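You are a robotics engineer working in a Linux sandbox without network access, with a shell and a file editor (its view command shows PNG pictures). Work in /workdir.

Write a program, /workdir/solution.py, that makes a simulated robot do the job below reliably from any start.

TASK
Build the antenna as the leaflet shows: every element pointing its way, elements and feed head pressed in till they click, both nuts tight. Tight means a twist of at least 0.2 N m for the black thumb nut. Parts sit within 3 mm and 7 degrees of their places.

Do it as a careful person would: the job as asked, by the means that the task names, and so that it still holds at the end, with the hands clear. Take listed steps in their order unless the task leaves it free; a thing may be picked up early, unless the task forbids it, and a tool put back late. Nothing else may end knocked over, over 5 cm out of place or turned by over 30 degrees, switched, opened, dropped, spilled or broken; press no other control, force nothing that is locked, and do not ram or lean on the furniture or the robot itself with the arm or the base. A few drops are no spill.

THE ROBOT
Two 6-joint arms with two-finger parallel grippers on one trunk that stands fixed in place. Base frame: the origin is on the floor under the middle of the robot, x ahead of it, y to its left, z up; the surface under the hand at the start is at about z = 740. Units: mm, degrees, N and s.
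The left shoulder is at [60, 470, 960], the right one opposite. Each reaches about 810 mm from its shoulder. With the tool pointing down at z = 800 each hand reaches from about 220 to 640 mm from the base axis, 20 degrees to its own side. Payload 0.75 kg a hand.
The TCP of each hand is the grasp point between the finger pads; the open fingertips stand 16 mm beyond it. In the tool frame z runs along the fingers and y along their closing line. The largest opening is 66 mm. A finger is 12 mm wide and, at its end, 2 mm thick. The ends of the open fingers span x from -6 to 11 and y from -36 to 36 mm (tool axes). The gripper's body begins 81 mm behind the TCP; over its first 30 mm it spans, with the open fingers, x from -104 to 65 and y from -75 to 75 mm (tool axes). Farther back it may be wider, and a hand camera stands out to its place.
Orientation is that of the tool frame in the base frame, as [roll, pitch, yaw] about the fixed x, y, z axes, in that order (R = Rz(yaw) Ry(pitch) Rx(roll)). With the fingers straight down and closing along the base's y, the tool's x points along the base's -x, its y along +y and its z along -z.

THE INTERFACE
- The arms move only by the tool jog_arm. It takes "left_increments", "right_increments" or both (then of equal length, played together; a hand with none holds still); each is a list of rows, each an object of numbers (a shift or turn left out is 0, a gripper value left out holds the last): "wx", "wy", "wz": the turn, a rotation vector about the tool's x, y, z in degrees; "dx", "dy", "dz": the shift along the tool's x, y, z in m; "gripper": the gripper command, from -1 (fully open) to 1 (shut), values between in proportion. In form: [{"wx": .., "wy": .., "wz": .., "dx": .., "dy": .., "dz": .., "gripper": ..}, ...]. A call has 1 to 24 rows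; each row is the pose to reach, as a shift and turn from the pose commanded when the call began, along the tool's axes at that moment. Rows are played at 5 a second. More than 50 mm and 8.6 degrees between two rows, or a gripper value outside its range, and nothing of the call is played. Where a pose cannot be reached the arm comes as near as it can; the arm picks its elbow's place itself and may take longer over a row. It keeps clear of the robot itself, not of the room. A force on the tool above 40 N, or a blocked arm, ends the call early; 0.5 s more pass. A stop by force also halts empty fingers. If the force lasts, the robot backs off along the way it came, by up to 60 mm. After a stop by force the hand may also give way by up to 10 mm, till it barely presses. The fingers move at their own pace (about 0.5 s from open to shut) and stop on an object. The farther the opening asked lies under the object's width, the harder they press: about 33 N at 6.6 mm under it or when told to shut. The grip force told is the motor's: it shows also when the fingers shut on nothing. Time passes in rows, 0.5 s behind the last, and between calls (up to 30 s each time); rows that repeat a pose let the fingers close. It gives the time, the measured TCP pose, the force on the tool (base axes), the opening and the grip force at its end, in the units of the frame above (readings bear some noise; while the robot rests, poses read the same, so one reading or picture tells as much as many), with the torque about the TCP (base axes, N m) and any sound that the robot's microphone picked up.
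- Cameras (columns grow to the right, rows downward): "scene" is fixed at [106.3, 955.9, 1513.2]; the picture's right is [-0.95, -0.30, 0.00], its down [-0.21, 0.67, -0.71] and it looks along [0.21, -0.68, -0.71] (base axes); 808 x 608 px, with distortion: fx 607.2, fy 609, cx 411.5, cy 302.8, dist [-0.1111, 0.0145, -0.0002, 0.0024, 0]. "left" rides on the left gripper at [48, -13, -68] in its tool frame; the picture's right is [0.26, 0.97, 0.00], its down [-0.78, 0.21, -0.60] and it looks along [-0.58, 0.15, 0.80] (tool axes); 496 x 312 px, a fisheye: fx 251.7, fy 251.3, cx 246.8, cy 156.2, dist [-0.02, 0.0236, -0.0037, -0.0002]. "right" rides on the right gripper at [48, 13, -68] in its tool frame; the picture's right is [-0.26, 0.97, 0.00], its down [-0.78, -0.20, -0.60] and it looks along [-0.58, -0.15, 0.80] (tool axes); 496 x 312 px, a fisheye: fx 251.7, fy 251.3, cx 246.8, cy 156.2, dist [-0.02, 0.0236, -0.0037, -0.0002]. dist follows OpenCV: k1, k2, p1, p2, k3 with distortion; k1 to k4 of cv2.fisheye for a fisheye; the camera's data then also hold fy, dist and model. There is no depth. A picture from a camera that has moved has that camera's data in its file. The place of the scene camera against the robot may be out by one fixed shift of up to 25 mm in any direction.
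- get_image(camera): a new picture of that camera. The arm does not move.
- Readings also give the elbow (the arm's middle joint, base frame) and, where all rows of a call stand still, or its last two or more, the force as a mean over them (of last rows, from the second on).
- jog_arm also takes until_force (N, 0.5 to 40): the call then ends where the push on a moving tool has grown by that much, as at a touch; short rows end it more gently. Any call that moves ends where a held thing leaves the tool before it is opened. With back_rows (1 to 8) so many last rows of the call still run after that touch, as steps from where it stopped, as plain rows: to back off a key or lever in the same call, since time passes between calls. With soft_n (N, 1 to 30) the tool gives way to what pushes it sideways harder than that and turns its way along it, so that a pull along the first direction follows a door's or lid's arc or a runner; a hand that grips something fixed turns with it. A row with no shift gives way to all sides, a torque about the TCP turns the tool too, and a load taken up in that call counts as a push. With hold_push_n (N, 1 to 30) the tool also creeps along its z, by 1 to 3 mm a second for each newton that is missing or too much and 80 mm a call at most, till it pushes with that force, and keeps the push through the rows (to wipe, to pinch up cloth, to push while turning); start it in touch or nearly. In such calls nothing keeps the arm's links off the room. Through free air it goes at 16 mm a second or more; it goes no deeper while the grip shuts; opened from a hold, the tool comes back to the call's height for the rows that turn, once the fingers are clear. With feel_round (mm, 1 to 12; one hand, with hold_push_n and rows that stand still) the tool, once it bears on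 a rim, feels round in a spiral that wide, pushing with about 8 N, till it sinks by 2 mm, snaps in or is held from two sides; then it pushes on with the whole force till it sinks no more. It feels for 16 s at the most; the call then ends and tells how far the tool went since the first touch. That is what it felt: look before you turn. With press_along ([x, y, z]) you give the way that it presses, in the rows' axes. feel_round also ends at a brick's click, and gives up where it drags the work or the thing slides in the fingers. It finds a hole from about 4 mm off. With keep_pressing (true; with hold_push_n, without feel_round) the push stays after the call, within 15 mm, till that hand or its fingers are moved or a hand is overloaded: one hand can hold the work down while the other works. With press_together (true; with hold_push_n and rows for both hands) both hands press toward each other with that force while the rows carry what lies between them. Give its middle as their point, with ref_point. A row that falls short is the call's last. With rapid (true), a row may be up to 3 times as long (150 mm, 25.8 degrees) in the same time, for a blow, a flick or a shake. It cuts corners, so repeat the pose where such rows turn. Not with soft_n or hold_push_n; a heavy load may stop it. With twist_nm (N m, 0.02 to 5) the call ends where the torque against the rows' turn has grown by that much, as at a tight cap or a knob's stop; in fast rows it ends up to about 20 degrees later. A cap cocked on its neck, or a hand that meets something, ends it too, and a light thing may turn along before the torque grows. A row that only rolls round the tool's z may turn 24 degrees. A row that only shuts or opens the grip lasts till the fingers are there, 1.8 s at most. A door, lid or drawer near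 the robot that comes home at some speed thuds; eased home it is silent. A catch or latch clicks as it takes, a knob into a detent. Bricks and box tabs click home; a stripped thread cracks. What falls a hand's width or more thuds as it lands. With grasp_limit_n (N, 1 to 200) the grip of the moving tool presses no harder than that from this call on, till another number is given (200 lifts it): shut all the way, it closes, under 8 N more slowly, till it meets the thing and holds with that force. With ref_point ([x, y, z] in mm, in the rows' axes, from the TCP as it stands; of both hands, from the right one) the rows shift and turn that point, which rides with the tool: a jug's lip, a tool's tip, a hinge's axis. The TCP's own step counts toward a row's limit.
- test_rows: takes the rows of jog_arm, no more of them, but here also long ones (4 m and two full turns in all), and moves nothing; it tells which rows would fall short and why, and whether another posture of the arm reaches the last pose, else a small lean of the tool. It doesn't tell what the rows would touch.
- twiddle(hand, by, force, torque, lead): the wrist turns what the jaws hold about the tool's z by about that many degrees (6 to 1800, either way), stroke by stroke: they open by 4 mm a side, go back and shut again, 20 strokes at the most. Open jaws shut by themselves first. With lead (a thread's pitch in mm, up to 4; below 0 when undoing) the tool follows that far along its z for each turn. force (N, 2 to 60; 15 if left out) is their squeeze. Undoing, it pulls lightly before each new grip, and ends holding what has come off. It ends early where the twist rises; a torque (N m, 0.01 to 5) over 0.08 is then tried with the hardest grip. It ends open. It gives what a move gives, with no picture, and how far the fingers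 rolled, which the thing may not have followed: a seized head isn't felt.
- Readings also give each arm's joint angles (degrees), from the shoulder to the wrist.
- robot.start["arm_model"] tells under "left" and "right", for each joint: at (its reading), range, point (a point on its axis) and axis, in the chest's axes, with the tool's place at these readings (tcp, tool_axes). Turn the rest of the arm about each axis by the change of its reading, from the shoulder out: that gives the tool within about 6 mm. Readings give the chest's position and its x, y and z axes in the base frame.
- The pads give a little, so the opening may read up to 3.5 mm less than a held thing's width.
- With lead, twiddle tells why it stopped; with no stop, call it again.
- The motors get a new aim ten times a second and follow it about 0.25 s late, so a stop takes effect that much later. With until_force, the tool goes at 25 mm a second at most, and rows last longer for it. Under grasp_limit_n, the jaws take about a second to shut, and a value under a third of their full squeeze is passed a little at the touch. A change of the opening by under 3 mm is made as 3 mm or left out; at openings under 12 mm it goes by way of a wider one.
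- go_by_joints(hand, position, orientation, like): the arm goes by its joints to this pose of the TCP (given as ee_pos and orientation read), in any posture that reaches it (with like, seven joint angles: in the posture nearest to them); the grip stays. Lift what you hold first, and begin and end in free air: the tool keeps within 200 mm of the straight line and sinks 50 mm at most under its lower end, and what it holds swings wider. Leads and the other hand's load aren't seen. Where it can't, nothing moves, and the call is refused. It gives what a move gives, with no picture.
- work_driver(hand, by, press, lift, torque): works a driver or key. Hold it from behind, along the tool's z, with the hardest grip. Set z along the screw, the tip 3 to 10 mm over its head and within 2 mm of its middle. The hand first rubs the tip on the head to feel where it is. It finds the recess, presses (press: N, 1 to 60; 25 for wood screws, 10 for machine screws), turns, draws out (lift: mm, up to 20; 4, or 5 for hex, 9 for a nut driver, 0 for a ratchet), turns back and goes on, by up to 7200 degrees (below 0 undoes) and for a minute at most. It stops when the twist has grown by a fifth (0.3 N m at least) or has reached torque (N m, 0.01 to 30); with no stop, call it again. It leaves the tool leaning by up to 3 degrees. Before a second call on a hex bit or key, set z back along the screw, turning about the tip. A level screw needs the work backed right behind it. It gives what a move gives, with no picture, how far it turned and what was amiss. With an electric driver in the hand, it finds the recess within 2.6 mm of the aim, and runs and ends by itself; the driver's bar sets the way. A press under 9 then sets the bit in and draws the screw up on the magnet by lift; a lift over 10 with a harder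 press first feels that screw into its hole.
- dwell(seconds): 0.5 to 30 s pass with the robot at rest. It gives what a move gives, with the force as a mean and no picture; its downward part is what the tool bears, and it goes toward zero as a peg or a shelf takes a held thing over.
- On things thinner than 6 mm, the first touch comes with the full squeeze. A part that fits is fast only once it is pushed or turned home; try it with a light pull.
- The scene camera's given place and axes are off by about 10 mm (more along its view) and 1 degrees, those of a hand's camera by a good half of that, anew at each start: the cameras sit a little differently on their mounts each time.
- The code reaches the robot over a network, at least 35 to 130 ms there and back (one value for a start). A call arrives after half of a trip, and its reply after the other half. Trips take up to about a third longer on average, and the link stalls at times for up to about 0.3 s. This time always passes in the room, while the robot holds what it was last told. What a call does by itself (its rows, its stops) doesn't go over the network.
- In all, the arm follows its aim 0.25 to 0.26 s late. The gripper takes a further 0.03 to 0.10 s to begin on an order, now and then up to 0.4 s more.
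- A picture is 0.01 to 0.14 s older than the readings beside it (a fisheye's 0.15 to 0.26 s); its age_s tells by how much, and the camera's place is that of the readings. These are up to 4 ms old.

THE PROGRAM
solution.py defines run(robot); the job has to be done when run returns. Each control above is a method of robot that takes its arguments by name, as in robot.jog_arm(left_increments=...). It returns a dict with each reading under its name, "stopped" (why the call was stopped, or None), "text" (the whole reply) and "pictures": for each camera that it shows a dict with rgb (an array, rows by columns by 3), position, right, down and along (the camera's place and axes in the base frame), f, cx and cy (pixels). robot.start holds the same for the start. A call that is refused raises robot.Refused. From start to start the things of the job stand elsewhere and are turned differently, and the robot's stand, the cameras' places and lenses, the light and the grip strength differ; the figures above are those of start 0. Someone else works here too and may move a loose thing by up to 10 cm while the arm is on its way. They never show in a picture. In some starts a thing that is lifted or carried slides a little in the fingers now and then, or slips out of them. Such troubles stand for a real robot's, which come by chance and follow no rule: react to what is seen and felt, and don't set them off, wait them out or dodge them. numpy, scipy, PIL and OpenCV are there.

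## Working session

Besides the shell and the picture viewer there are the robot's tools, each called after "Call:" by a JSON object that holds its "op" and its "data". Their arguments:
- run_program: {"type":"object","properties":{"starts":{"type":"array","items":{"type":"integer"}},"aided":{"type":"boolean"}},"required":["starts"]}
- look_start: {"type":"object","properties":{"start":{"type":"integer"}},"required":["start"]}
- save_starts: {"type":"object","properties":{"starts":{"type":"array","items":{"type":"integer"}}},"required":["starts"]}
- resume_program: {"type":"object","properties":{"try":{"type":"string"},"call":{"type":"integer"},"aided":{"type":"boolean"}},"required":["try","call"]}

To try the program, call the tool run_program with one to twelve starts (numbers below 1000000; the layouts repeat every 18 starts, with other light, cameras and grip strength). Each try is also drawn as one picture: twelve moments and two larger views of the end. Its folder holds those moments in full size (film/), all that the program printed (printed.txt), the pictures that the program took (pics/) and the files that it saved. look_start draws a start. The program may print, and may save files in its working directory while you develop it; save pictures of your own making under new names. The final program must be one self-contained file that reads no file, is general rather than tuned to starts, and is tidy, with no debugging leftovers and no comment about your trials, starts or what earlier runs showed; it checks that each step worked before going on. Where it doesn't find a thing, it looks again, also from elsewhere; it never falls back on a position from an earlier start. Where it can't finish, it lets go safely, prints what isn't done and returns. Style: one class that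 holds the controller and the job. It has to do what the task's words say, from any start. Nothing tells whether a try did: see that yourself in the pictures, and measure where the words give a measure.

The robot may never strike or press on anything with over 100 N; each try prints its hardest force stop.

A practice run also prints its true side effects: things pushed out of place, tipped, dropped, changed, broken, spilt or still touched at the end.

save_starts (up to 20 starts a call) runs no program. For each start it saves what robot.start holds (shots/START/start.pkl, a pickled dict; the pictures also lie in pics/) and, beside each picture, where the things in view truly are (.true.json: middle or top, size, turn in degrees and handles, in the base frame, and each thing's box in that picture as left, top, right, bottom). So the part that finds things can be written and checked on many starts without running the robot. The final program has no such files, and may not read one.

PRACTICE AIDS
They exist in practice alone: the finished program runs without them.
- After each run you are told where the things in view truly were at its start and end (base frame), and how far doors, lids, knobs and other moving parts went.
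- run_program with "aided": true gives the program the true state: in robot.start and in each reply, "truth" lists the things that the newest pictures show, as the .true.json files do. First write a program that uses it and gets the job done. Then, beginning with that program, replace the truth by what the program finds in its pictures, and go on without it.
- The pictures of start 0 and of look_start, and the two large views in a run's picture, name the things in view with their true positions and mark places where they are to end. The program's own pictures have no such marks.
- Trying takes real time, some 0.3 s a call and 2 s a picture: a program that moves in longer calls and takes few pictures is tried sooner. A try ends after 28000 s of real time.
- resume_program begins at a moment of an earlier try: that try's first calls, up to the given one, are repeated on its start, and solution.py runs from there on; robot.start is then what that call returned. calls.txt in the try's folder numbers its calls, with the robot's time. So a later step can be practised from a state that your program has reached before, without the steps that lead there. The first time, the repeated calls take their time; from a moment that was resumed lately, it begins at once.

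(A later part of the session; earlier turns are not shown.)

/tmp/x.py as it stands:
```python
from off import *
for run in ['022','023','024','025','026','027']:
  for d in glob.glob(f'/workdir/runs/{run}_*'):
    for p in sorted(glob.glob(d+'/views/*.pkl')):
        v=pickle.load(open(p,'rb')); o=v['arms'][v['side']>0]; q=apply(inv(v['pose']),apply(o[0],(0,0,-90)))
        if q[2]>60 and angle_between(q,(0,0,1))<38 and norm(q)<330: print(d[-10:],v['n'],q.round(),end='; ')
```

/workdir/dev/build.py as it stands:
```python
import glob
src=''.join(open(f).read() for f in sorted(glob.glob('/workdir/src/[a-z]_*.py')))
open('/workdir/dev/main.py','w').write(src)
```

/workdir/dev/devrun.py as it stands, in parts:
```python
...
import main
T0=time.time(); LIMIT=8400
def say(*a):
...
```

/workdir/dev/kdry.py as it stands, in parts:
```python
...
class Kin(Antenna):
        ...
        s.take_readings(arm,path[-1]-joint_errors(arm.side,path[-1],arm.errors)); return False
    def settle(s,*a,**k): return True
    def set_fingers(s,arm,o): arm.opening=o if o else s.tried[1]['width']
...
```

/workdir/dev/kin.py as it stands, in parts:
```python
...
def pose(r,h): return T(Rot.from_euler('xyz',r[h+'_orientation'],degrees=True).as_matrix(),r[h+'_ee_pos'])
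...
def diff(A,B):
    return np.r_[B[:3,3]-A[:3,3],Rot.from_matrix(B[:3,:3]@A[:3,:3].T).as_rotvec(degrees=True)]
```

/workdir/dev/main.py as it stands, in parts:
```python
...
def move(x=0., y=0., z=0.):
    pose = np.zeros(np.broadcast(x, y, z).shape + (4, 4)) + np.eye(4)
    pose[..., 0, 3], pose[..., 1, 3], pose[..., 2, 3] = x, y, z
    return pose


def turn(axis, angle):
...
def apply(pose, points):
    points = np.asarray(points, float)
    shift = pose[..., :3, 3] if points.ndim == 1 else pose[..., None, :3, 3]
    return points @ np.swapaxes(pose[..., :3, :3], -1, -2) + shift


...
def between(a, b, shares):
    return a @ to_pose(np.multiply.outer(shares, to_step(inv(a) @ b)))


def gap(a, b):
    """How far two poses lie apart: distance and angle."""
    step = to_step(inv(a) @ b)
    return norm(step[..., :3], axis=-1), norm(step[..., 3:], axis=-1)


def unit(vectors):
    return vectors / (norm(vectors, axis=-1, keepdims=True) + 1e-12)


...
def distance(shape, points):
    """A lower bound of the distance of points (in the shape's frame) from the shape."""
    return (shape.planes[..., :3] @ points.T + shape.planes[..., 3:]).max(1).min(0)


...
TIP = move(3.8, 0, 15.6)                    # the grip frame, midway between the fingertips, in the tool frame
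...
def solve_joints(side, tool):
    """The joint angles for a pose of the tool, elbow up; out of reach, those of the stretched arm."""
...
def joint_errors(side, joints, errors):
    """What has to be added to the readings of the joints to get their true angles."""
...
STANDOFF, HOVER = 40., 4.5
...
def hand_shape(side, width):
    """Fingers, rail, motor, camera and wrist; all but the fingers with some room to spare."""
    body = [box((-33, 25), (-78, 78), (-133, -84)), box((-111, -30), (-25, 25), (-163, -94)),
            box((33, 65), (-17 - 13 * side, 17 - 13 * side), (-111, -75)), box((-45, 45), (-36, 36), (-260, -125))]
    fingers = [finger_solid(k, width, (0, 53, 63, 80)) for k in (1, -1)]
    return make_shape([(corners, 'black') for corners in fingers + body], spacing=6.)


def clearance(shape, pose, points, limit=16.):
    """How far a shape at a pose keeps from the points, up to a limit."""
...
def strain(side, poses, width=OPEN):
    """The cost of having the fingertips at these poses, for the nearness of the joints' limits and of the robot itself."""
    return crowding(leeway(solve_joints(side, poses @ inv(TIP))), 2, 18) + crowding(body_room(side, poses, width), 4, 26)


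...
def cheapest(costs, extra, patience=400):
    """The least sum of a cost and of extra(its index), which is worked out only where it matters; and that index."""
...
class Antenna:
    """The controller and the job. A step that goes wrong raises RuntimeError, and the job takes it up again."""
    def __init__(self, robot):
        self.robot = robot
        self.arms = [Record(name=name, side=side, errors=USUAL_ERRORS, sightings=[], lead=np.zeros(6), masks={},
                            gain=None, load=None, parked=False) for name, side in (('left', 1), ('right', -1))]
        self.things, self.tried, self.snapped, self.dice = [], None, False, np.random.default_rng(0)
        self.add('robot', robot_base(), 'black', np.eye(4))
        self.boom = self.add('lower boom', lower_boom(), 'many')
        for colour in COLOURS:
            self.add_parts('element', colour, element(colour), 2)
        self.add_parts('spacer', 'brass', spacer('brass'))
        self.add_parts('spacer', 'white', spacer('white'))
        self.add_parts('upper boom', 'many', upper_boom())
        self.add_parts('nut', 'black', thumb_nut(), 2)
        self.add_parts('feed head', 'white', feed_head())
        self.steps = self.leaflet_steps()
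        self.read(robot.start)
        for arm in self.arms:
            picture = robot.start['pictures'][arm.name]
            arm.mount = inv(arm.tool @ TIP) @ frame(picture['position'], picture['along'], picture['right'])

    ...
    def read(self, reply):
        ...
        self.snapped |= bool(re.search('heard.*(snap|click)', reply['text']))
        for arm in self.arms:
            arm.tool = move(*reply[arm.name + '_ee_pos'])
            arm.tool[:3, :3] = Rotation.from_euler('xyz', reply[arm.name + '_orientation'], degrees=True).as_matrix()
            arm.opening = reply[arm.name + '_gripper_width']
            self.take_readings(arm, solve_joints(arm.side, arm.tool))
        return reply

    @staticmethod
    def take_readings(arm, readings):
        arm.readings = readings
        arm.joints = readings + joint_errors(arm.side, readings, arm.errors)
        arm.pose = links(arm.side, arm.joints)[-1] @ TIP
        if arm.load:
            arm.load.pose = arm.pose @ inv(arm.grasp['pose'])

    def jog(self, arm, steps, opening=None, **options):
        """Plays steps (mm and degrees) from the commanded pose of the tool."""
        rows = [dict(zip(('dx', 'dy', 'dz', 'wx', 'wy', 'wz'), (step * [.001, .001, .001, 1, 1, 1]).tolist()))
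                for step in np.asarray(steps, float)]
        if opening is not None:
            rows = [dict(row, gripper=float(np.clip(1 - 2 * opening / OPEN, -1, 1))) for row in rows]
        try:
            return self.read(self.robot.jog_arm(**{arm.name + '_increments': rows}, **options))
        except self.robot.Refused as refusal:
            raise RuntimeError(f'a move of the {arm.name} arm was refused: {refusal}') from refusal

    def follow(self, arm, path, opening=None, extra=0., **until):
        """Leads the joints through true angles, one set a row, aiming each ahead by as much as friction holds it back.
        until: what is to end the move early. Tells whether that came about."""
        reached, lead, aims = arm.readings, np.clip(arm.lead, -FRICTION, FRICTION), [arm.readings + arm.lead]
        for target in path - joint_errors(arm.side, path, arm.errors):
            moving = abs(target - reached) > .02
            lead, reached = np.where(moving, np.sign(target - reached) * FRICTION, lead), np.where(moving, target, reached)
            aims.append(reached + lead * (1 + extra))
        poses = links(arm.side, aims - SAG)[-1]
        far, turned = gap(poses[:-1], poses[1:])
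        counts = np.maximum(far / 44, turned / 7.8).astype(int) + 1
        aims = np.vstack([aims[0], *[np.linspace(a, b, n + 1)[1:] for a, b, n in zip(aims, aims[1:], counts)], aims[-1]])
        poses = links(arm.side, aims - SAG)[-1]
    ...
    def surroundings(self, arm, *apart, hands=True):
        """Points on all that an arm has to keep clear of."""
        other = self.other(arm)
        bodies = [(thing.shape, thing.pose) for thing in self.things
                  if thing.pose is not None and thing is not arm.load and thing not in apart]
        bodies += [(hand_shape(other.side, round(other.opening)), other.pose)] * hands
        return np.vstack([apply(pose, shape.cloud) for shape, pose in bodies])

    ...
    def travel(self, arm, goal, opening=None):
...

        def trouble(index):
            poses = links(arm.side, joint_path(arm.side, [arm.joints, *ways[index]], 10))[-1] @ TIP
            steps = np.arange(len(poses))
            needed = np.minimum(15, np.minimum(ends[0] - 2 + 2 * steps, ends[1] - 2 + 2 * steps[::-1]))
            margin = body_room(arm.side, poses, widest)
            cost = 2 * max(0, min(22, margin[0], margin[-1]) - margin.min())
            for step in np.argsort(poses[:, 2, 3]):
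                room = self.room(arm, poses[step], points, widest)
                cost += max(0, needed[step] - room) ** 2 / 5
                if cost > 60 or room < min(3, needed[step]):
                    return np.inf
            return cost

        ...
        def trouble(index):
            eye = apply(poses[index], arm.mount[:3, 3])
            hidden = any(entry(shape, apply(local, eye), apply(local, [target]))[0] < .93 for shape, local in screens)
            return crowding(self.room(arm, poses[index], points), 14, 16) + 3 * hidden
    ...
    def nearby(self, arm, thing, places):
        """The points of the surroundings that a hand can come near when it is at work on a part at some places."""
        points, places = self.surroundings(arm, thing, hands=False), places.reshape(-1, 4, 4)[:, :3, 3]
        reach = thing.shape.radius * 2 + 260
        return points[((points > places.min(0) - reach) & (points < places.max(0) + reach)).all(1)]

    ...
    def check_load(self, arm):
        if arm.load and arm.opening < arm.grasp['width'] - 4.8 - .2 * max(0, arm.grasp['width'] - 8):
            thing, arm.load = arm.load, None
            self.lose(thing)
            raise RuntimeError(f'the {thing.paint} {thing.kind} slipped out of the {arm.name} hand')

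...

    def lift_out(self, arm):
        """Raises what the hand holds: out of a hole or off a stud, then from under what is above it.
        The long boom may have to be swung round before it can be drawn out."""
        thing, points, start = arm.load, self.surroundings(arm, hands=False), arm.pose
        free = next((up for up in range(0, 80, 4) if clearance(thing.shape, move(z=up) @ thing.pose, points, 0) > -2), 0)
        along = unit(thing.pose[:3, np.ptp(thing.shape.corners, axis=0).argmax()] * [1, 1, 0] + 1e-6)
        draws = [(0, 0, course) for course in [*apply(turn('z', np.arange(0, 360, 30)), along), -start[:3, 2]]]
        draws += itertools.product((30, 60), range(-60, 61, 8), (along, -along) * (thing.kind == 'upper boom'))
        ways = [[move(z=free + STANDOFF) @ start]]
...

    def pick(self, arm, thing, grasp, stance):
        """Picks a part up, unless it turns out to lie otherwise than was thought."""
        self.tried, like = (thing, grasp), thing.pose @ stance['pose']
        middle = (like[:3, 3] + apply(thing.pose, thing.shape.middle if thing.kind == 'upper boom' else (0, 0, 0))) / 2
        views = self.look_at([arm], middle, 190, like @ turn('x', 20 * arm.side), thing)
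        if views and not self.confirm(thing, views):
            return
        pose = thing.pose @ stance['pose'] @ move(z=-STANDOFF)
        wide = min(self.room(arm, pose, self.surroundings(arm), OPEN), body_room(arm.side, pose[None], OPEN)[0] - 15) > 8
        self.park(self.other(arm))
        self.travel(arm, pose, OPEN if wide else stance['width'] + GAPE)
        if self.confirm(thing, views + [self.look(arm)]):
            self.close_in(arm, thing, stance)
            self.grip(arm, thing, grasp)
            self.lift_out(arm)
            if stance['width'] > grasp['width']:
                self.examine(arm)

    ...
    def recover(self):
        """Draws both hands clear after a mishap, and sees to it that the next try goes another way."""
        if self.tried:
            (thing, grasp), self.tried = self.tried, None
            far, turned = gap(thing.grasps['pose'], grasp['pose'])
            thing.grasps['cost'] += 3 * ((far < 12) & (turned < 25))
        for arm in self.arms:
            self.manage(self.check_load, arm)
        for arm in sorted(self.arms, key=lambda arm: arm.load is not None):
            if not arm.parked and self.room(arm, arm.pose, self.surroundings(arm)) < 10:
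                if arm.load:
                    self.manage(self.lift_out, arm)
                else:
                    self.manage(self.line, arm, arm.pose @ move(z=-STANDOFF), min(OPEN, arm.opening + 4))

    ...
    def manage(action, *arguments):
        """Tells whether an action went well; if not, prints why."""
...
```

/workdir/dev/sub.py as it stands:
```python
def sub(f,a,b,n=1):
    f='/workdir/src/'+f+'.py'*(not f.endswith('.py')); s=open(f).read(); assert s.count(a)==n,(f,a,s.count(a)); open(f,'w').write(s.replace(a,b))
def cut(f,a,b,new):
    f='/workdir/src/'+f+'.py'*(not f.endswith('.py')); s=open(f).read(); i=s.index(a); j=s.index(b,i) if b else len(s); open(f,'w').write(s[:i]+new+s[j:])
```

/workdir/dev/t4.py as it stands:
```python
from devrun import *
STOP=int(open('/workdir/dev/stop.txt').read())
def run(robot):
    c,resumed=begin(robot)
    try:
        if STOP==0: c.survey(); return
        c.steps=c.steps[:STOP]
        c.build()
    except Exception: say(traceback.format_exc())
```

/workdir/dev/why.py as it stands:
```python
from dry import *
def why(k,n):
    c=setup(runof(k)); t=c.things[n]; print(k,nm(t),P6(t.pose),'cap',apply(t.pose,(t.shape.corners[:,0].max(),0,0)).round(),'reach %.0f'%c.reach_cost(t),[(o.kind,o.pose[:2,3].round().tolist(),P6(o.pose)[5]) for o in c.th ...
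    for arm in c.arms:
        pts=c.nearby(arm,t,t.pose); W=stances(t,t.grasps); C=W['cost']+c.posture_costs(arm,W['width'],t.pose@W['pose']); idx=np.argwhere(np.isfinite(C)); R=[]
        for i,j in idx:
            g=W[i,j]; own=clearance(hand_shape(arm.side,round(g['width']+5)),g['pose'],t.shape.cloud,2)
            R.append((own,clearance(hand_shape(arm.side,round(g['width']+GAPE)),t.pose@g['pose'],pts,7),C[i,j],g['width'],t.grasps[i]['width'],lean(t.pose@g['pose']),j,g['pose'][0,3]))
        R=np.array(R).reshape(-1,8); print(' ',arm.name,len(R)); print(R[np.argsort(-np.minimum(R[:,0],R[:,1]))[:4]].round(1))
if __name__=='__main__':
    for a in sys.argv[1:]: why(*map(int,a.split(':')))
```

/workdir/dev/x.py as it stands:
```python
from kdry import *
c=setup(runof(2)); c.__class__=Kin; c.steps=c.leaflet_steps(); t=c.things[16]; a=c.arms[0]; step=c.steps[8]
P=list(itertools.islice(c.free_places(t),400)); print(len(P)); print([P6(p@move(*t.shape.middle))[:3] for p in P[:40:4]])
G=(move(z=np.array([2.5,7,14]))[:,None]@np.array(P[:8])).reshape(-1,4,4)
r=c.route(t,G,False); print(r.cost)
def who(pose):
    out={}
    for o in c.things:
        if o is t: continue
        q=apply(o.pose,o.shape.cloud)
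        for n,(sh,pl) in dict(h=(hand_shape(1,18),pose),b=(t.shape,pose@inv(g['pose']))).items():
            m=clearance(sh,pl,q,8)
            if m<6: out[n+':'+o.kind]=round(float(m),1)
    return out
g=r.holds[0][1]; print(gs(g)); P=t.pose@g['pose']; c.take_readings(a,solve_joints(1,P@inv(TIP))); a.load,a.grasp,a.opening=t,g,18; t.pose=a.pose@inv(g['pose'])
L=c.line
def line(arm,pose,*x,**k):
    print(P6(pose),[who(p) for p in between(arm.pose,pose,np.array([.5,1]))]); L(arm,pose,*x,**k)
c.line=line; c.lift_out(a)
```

```bash
cd /workdir/dev; export OMP_NUM_THREADS=1 OPENBLAS_NUM_THREADS=1; cat > ed.py <<'E'
from sub import *
cut('k_skill',"    def lift_out(self","        def trouble(index):\n            corners",'''    @staticmethod
    def ways_out(thing, start, points):
        """Ways for a hand that starts at a pose to raise a part: straight up, or after drawing it from under something.
        The long boom may have to be swung round under that thing before it can be drawn out."""
        along = unit(thing.pose[:3, np.ptp(thing.shape.corners, axis=0).argmax()] * [1, 1, 0] + 1e-6)
        draws = [(0, 0, course) for course in [*apply(turn('z', np.arange(0, 360, 30)), along), -start[:3, 2]]]
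        roof = points[distance(thing.shape, apply(inv(move(z=40) @ thing.pose), points)) < 0]
        if thing.kind == 'upper boom' and len(roof):
            draws += itertools.product((25, 50), range(-64, 65, 6), (along, -along))
        pivot = move(*(roof.mean(0) if len(roof) else start[:3, 3]))
        yield [move(z=STANDOFF) @ start]
        for up, length, (first, swing, course) in itertools.product((7, 16, 30), (25, 50, 90, 140, 170, 220), draws):
            about = pivot @ turn('z', swing) @ inv(pivot)
            raised, begun, drawn = move(*np.outer(course, (0, first, first + length))) @ move(z=up) @ start
            yield [raised, *[begun, about @ begun] * (swing != 0), about @ drawn, move(z=STANDOFF) @ about @ drawn]

    def lift_out(self, arm):
        """Raises what the hand holds: out of a hole or off a stud, then from under what is above it."""
        thing, points, start = arm.load, self.surroundings(arm, hands=False), arm.pose
        free = next((up for up in range(0, 80, 4) if clearance(thing.shape, move(z=up) @ thing.pose, points, 0) > -2), 0)
        ways = list(self.ways_out(thing, move(z=free) @ start, points))
        costs = np.array([gap(start, way[-1])[0] / 60 + strain(arm.side, np.array(way), arm.opening).max() / 3 for way in ways])

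''')
E
python3 ed.py; python3 build.py; time python3 x.py 2>&1 | grep -v Gimbal | cut -c1-430;  timeout 560 python3 kdry.py 2 2>&1 | cut -c1-300
```

```text
52
[[250.2, 208.2, 757.6], [551.7, 461.1, 750.0], [551.3, 361.1, 750.0], [250.2, 208.2, 757.6], [552.2, 561.1, 750.0], [551.3, 361.1, 750.0], [551.7, 461.1, 750.0], [503.5, -238.7, 750.0], [552.2, 561.1, 750.0], [552.4, 611.0, 750.0]]
6.397942947373233
w20 p[0.0, -186.0, -13.0] z[0.0, 0.0, -1.0] y[1.0, 0.0, 0.0]
[414.3, 192.7, 771.1, 179.0, -0.1, 0.2] [{}, {'b:lower boom': 5.6}]
[364.3, 192.5, 771.1, 179.0, -0.1, 0.2] [{'b:lower boom': 5.6}, {'b:lower boom': 5.5}]
[398.2, 260.0, 771.1, 179.0, -0.1, -51.8] [{'b:lower boom': 5.5}, {'b:lower boom': 5.5, 'b:feed head': 1.4}]
Traceback (most recent call last):
  File "/workdir/dev/x.py", line 19, in <module>
    c.line=line; c.lift_out(a)
                 ~~~~~~~~~~^^^
  File "/workdir/dev/kdry.py", line 30, in lift_out
    P=arm.pose; t0=time.time(); s.trace=[]; Antenna.lift_out(s,arm); d=arm.pose[:3,3]-P[:3,3]
                                            ~~~~~~~~~~~~~~~~^^^^^^^
  File "/workdir/dev/main.py", line 1702, in lift_out
    self.line(arm, pose, pace=8)
    ~~~~~~~~~^^^^^^^^^^^^^^^^^^^
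  File "/workdir/dev/x.py", line 18, in line
    print(P6(pose),[who(p) for p in between(arm.pose,pose,np.array([.5,1]))]); L(arm,pose,*x,**k)
                                                                               ~^^^^^^^^^^^^^^^^^
  File "/workdir/dev/main.py", line 1073, in line
    raise RuntimeError(f'the {arm.name} arm cannot reach that far')
RuntimeError: the left arm cannot reach that far
layout 2
  laid blue element11 [322.9, 117.7, 747.6, -90.0, 3.4, -158.3]
the left arm cannot reach that far
  laid many upper boom16 [551.3, 361.1, 750.0, 0.0, 0.0, 179.7]
  laid white feed head19 [332.1, 214.7, 751.0, 90.0, 0.0, -68.3]
  lift many upper boom16 [551. 361. 745.] [78. 45. 70.] turn 0.0 room 16 2s
the many upper boom has shifted in the left hand
  lift yellow element7 [481. 361. 751.] [ 4. 50. 70.] turn 0.0 room 11 1s
  lift white feed head19 [325. 212. 752.] [ 4. 25. 47.] turn 0.0 room 10 0s
The antenna is built.
  127s
real	0m25.725s
user	0m25.683s
sys	0m0.036s
```

```bash
cd /workdir/dev; export OMP_NUM_THREADS=1 OPENBLAS_NUM_THREADS=1; cat > ed.py <<'E'
from sub import *
cut('k_skill',"    def lift_out(self","    def pick(self",'''    def way_out(self, arm, thing, start):
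        """The best way to raise a part: out of a hole or off a stud, then from under what is above it. None if none is free."""
        points, hand = self.nearby(arm, thing, thing.pose), hand_shape(arm.side, round(np.ptp(thing.shape.corners[:, 1])))
        free = next((up for up in range(0, 80, 4) if clearance(thing.shape, move(z=up) @ thing.pose, points, 0) > -2), 0)
        ways, held = list(self.ways_out(thing, move(z=free) @ start, points)), inv(start) @ thing.pose

        def trouble(index):
            corners, cost = np.array([move(z=free) @ start, *ways[index], move(z=60) @ ways[index][-1]]), 0.
            cost = strain(arm.side, corners[1:-1], 20).max() / 3
            if cost == np.inf or abs(np.diff(solve_joints(arm.side, corners @ inv(TIP)), axis=0)).max() > 150:
                return np.inf
            for a, b in list(zip(corners, corners[1:]))[::-1]:
                for pose in between(a, b, np.linspace(1, 0, int(np.dot(gap(a, b), (1, 3)) / 7) + 1, False)):
                    needed = min(6, np.dot(gap(corners[0], pose), (1, 3)) / 4 - 4)
                    lack = max(0, needed - min(clearance(hand, pose, points, 6), clearance(thing.shape, pose @ held, points, 6)))
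                    cost += lack ** 2 / 20
                    if lack > 7:
                        return np.inf
            return cost
        index = cheapest(np.array([gap(start, way[-1])[0] / 60 for way in ways]), trouble, len(ways))[1]
        return None if index is None else ways[index]

    def lift_out(self, arm):
        for pose in self.way_out(arm, arm.load, arm.pose) or [move(z=STANDOFF) @ arm.pose]:
            self.line(arm, pose, pace=8)
        self.check_load(arm)

    @staticmethod
    def shun(thing, grasp, cost, far=12, turned=25):
        """Makes a grasp, and those like it, less attractive."""
        thing.grasps['cost'] += cost * (np.array(gap(thing.grasps['pose'], grasp['pose'])).T < (far, turned)).all(1)

''')
sub('k_skill','''        self.tried, like = (thing, grasp), thing.pose @ stance['pose']
''','''        self.tried, like = (thing, grasp), thing.pose @ stance['pose']
        if grasp['cost'] < 12 and not self.way_out(arm, thing, like):
            return self.shun(thing, grasp, 12, 30, 40)
''')
cut('l_job',"            (thing, grasp), self.tried = self.tried, None","        for arm in self.arms:\n            self.manage(self.check_load",'''            self.shun(*self.tried, 3)
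        self.tried = None
''')
sub('k_skill',"hand_shape(arm.side, round(np.ptp(thing.shape.corners[:, 1])))","hand_shape(arm.side, round(width))")
sub('k_skill',"def way_out(self, arm, thing, start):","def way_out(self, arm, thing, start, width):")
sub('k_skill',"corners[1:-1], 20)","corners[1:-1], width)")
sub('k_skill',"self.way_out(arm, arm.load, arm.pose)","self.way_out(arm, arm.load, arm.pose, arm.opening)")
sub('k_skill',"self.way_out(arm, thing, like)","self.way_out(arm, thing, like, grasp['width'])")
sub('k_skill',"corners, cost = np.array([move(z=free) @ start, *ways[index], move(z=60) @ ways[index][-1]]), 0.","corners = np.array([move(z=free) @ start, *ways[index], move(z=60) @ ways[index][-1]])")
E
python3 ed.py; python3 build.py; python3 - <<'E'
s=open('kdry.py').read()
s=s.replace("def settle(s,*a,**k): return True","def settle(s,arm,goal,*a,**k): s.take_readings(arm,(lambda j:j-joint_errors(arm.side,j,arm.errors))(solve_joints(arm.side,goal@inv(TIP)))); return True\n    def shun(s,t,g,c,*a): print('  shun',nm(t),c,gs(g)); Antenna.shun(t,g,c,*a)")
open('kdry.py','w').write(s)
E
(timeout 570 python3 kdry.py 2 0 1 3 4 > /tmp/d1.txt 2>&1 &  timeout 570 python3 kdry.py 9 10 11 12 13 > /tmp/d2.txt 2>&1; wait); cat /tmp/d1.txt /tmp/d2.txt | grep -v "laid\|shifted\|shun many upper boom16 3" | cut -c1-200; grep "laid many" /tmp/d1.txt
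```

```text
layout 2
  shun many upper boom16 12 w20 p[0.0, -186.0, -13.0] z[0.0, 0.0, -1.0] y[1.0, 0.0, 0.0]
  lift many upper boom16 [415. 196. 753.] [-112.  208.   56.] turn 52.0 room 10 26s
  lift yellow element7 [480. 361. 750.] [ 4. 50. 70.] turn 0.0 room 11 1s
  lift white feed head19 [326. 212. 751.] [-15.  20.  47.] turn 0.0 room 13 0s
The antenna is built.
  153s
layout 0
  lift green element8 [433. -13. 744.] [ 20. -16.  47.] turn 0.0 room 14 0s
The antenna is built.
  105s
layout 1
  lift black nut17 [436.  91. 746.] [-22. -13.  47.] turn 0.0 room 16 0s
The antenna is built.
  88s
layout 3
/workdir/dev/main.py:1812: UserWarning: Gimbal lock detected. Setting third angle to zero since it is not possible to uniquely determine all angles.
  self.lay_down(*self.fetch(thing, with_drops(min(options, key=lambda option: option[0])[1]), False))
The antenna is built.
  106s
layout 4
  lift red element2 [471. 411. 747.] [21. 14. 47.] turn 0.0 room 15 0s
The antenna is built.
  91s
layout 9
The antenna is built.
  143s
layout 10
The antenna is built.
  94s
layout 11
  lift white feed head19 [ 441. -119.  748.] [ 16. -19.  47.] turn 0.0 room 5 0s
  lift purple element12 [510. 303. 747.] [23. 10. 47.] turn 0.0 room 15 0s
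The antenna is built.
  168s
layout 12
  lift yellow element6 [407. 202. 746.] [-25.  -1.  47.] turn 0.0 room 14 0s
  shun red element3 12 w18 p[0.0, 0.0, 0.0] z[0.5, 0.0, -0.87] y[0.0, -1.0, 0.0]
the left arm finds no free way
  shun red element3 3 w18 p[-0.0, -0.0, -0.0] z[0.5, -0.0, -0.87] y[0.0, -1.0, 0.0]
The antenna is built.
  77s
layout 13
  laid many upper boom16 [552.2, 561.1, 750.0, 0.0, 0.0, 179.7]
```

```bash
cd /workdir/dev; sed -i 's/LIMIT=8400/LIMIT=11000/' devrun.py; cat ../solution.py stop.txt; free -m | head -2; df -h /workdir | tail -1
```

```text
import sys; sys.path.insert(0,'/workdir/dev')
from t4 import run
18
               total        used        free      shared  buff/cache   available
Mem:            3984         366        3542          13         314        3618
/dev/vda        252G  5.1G   77G   7% /
```

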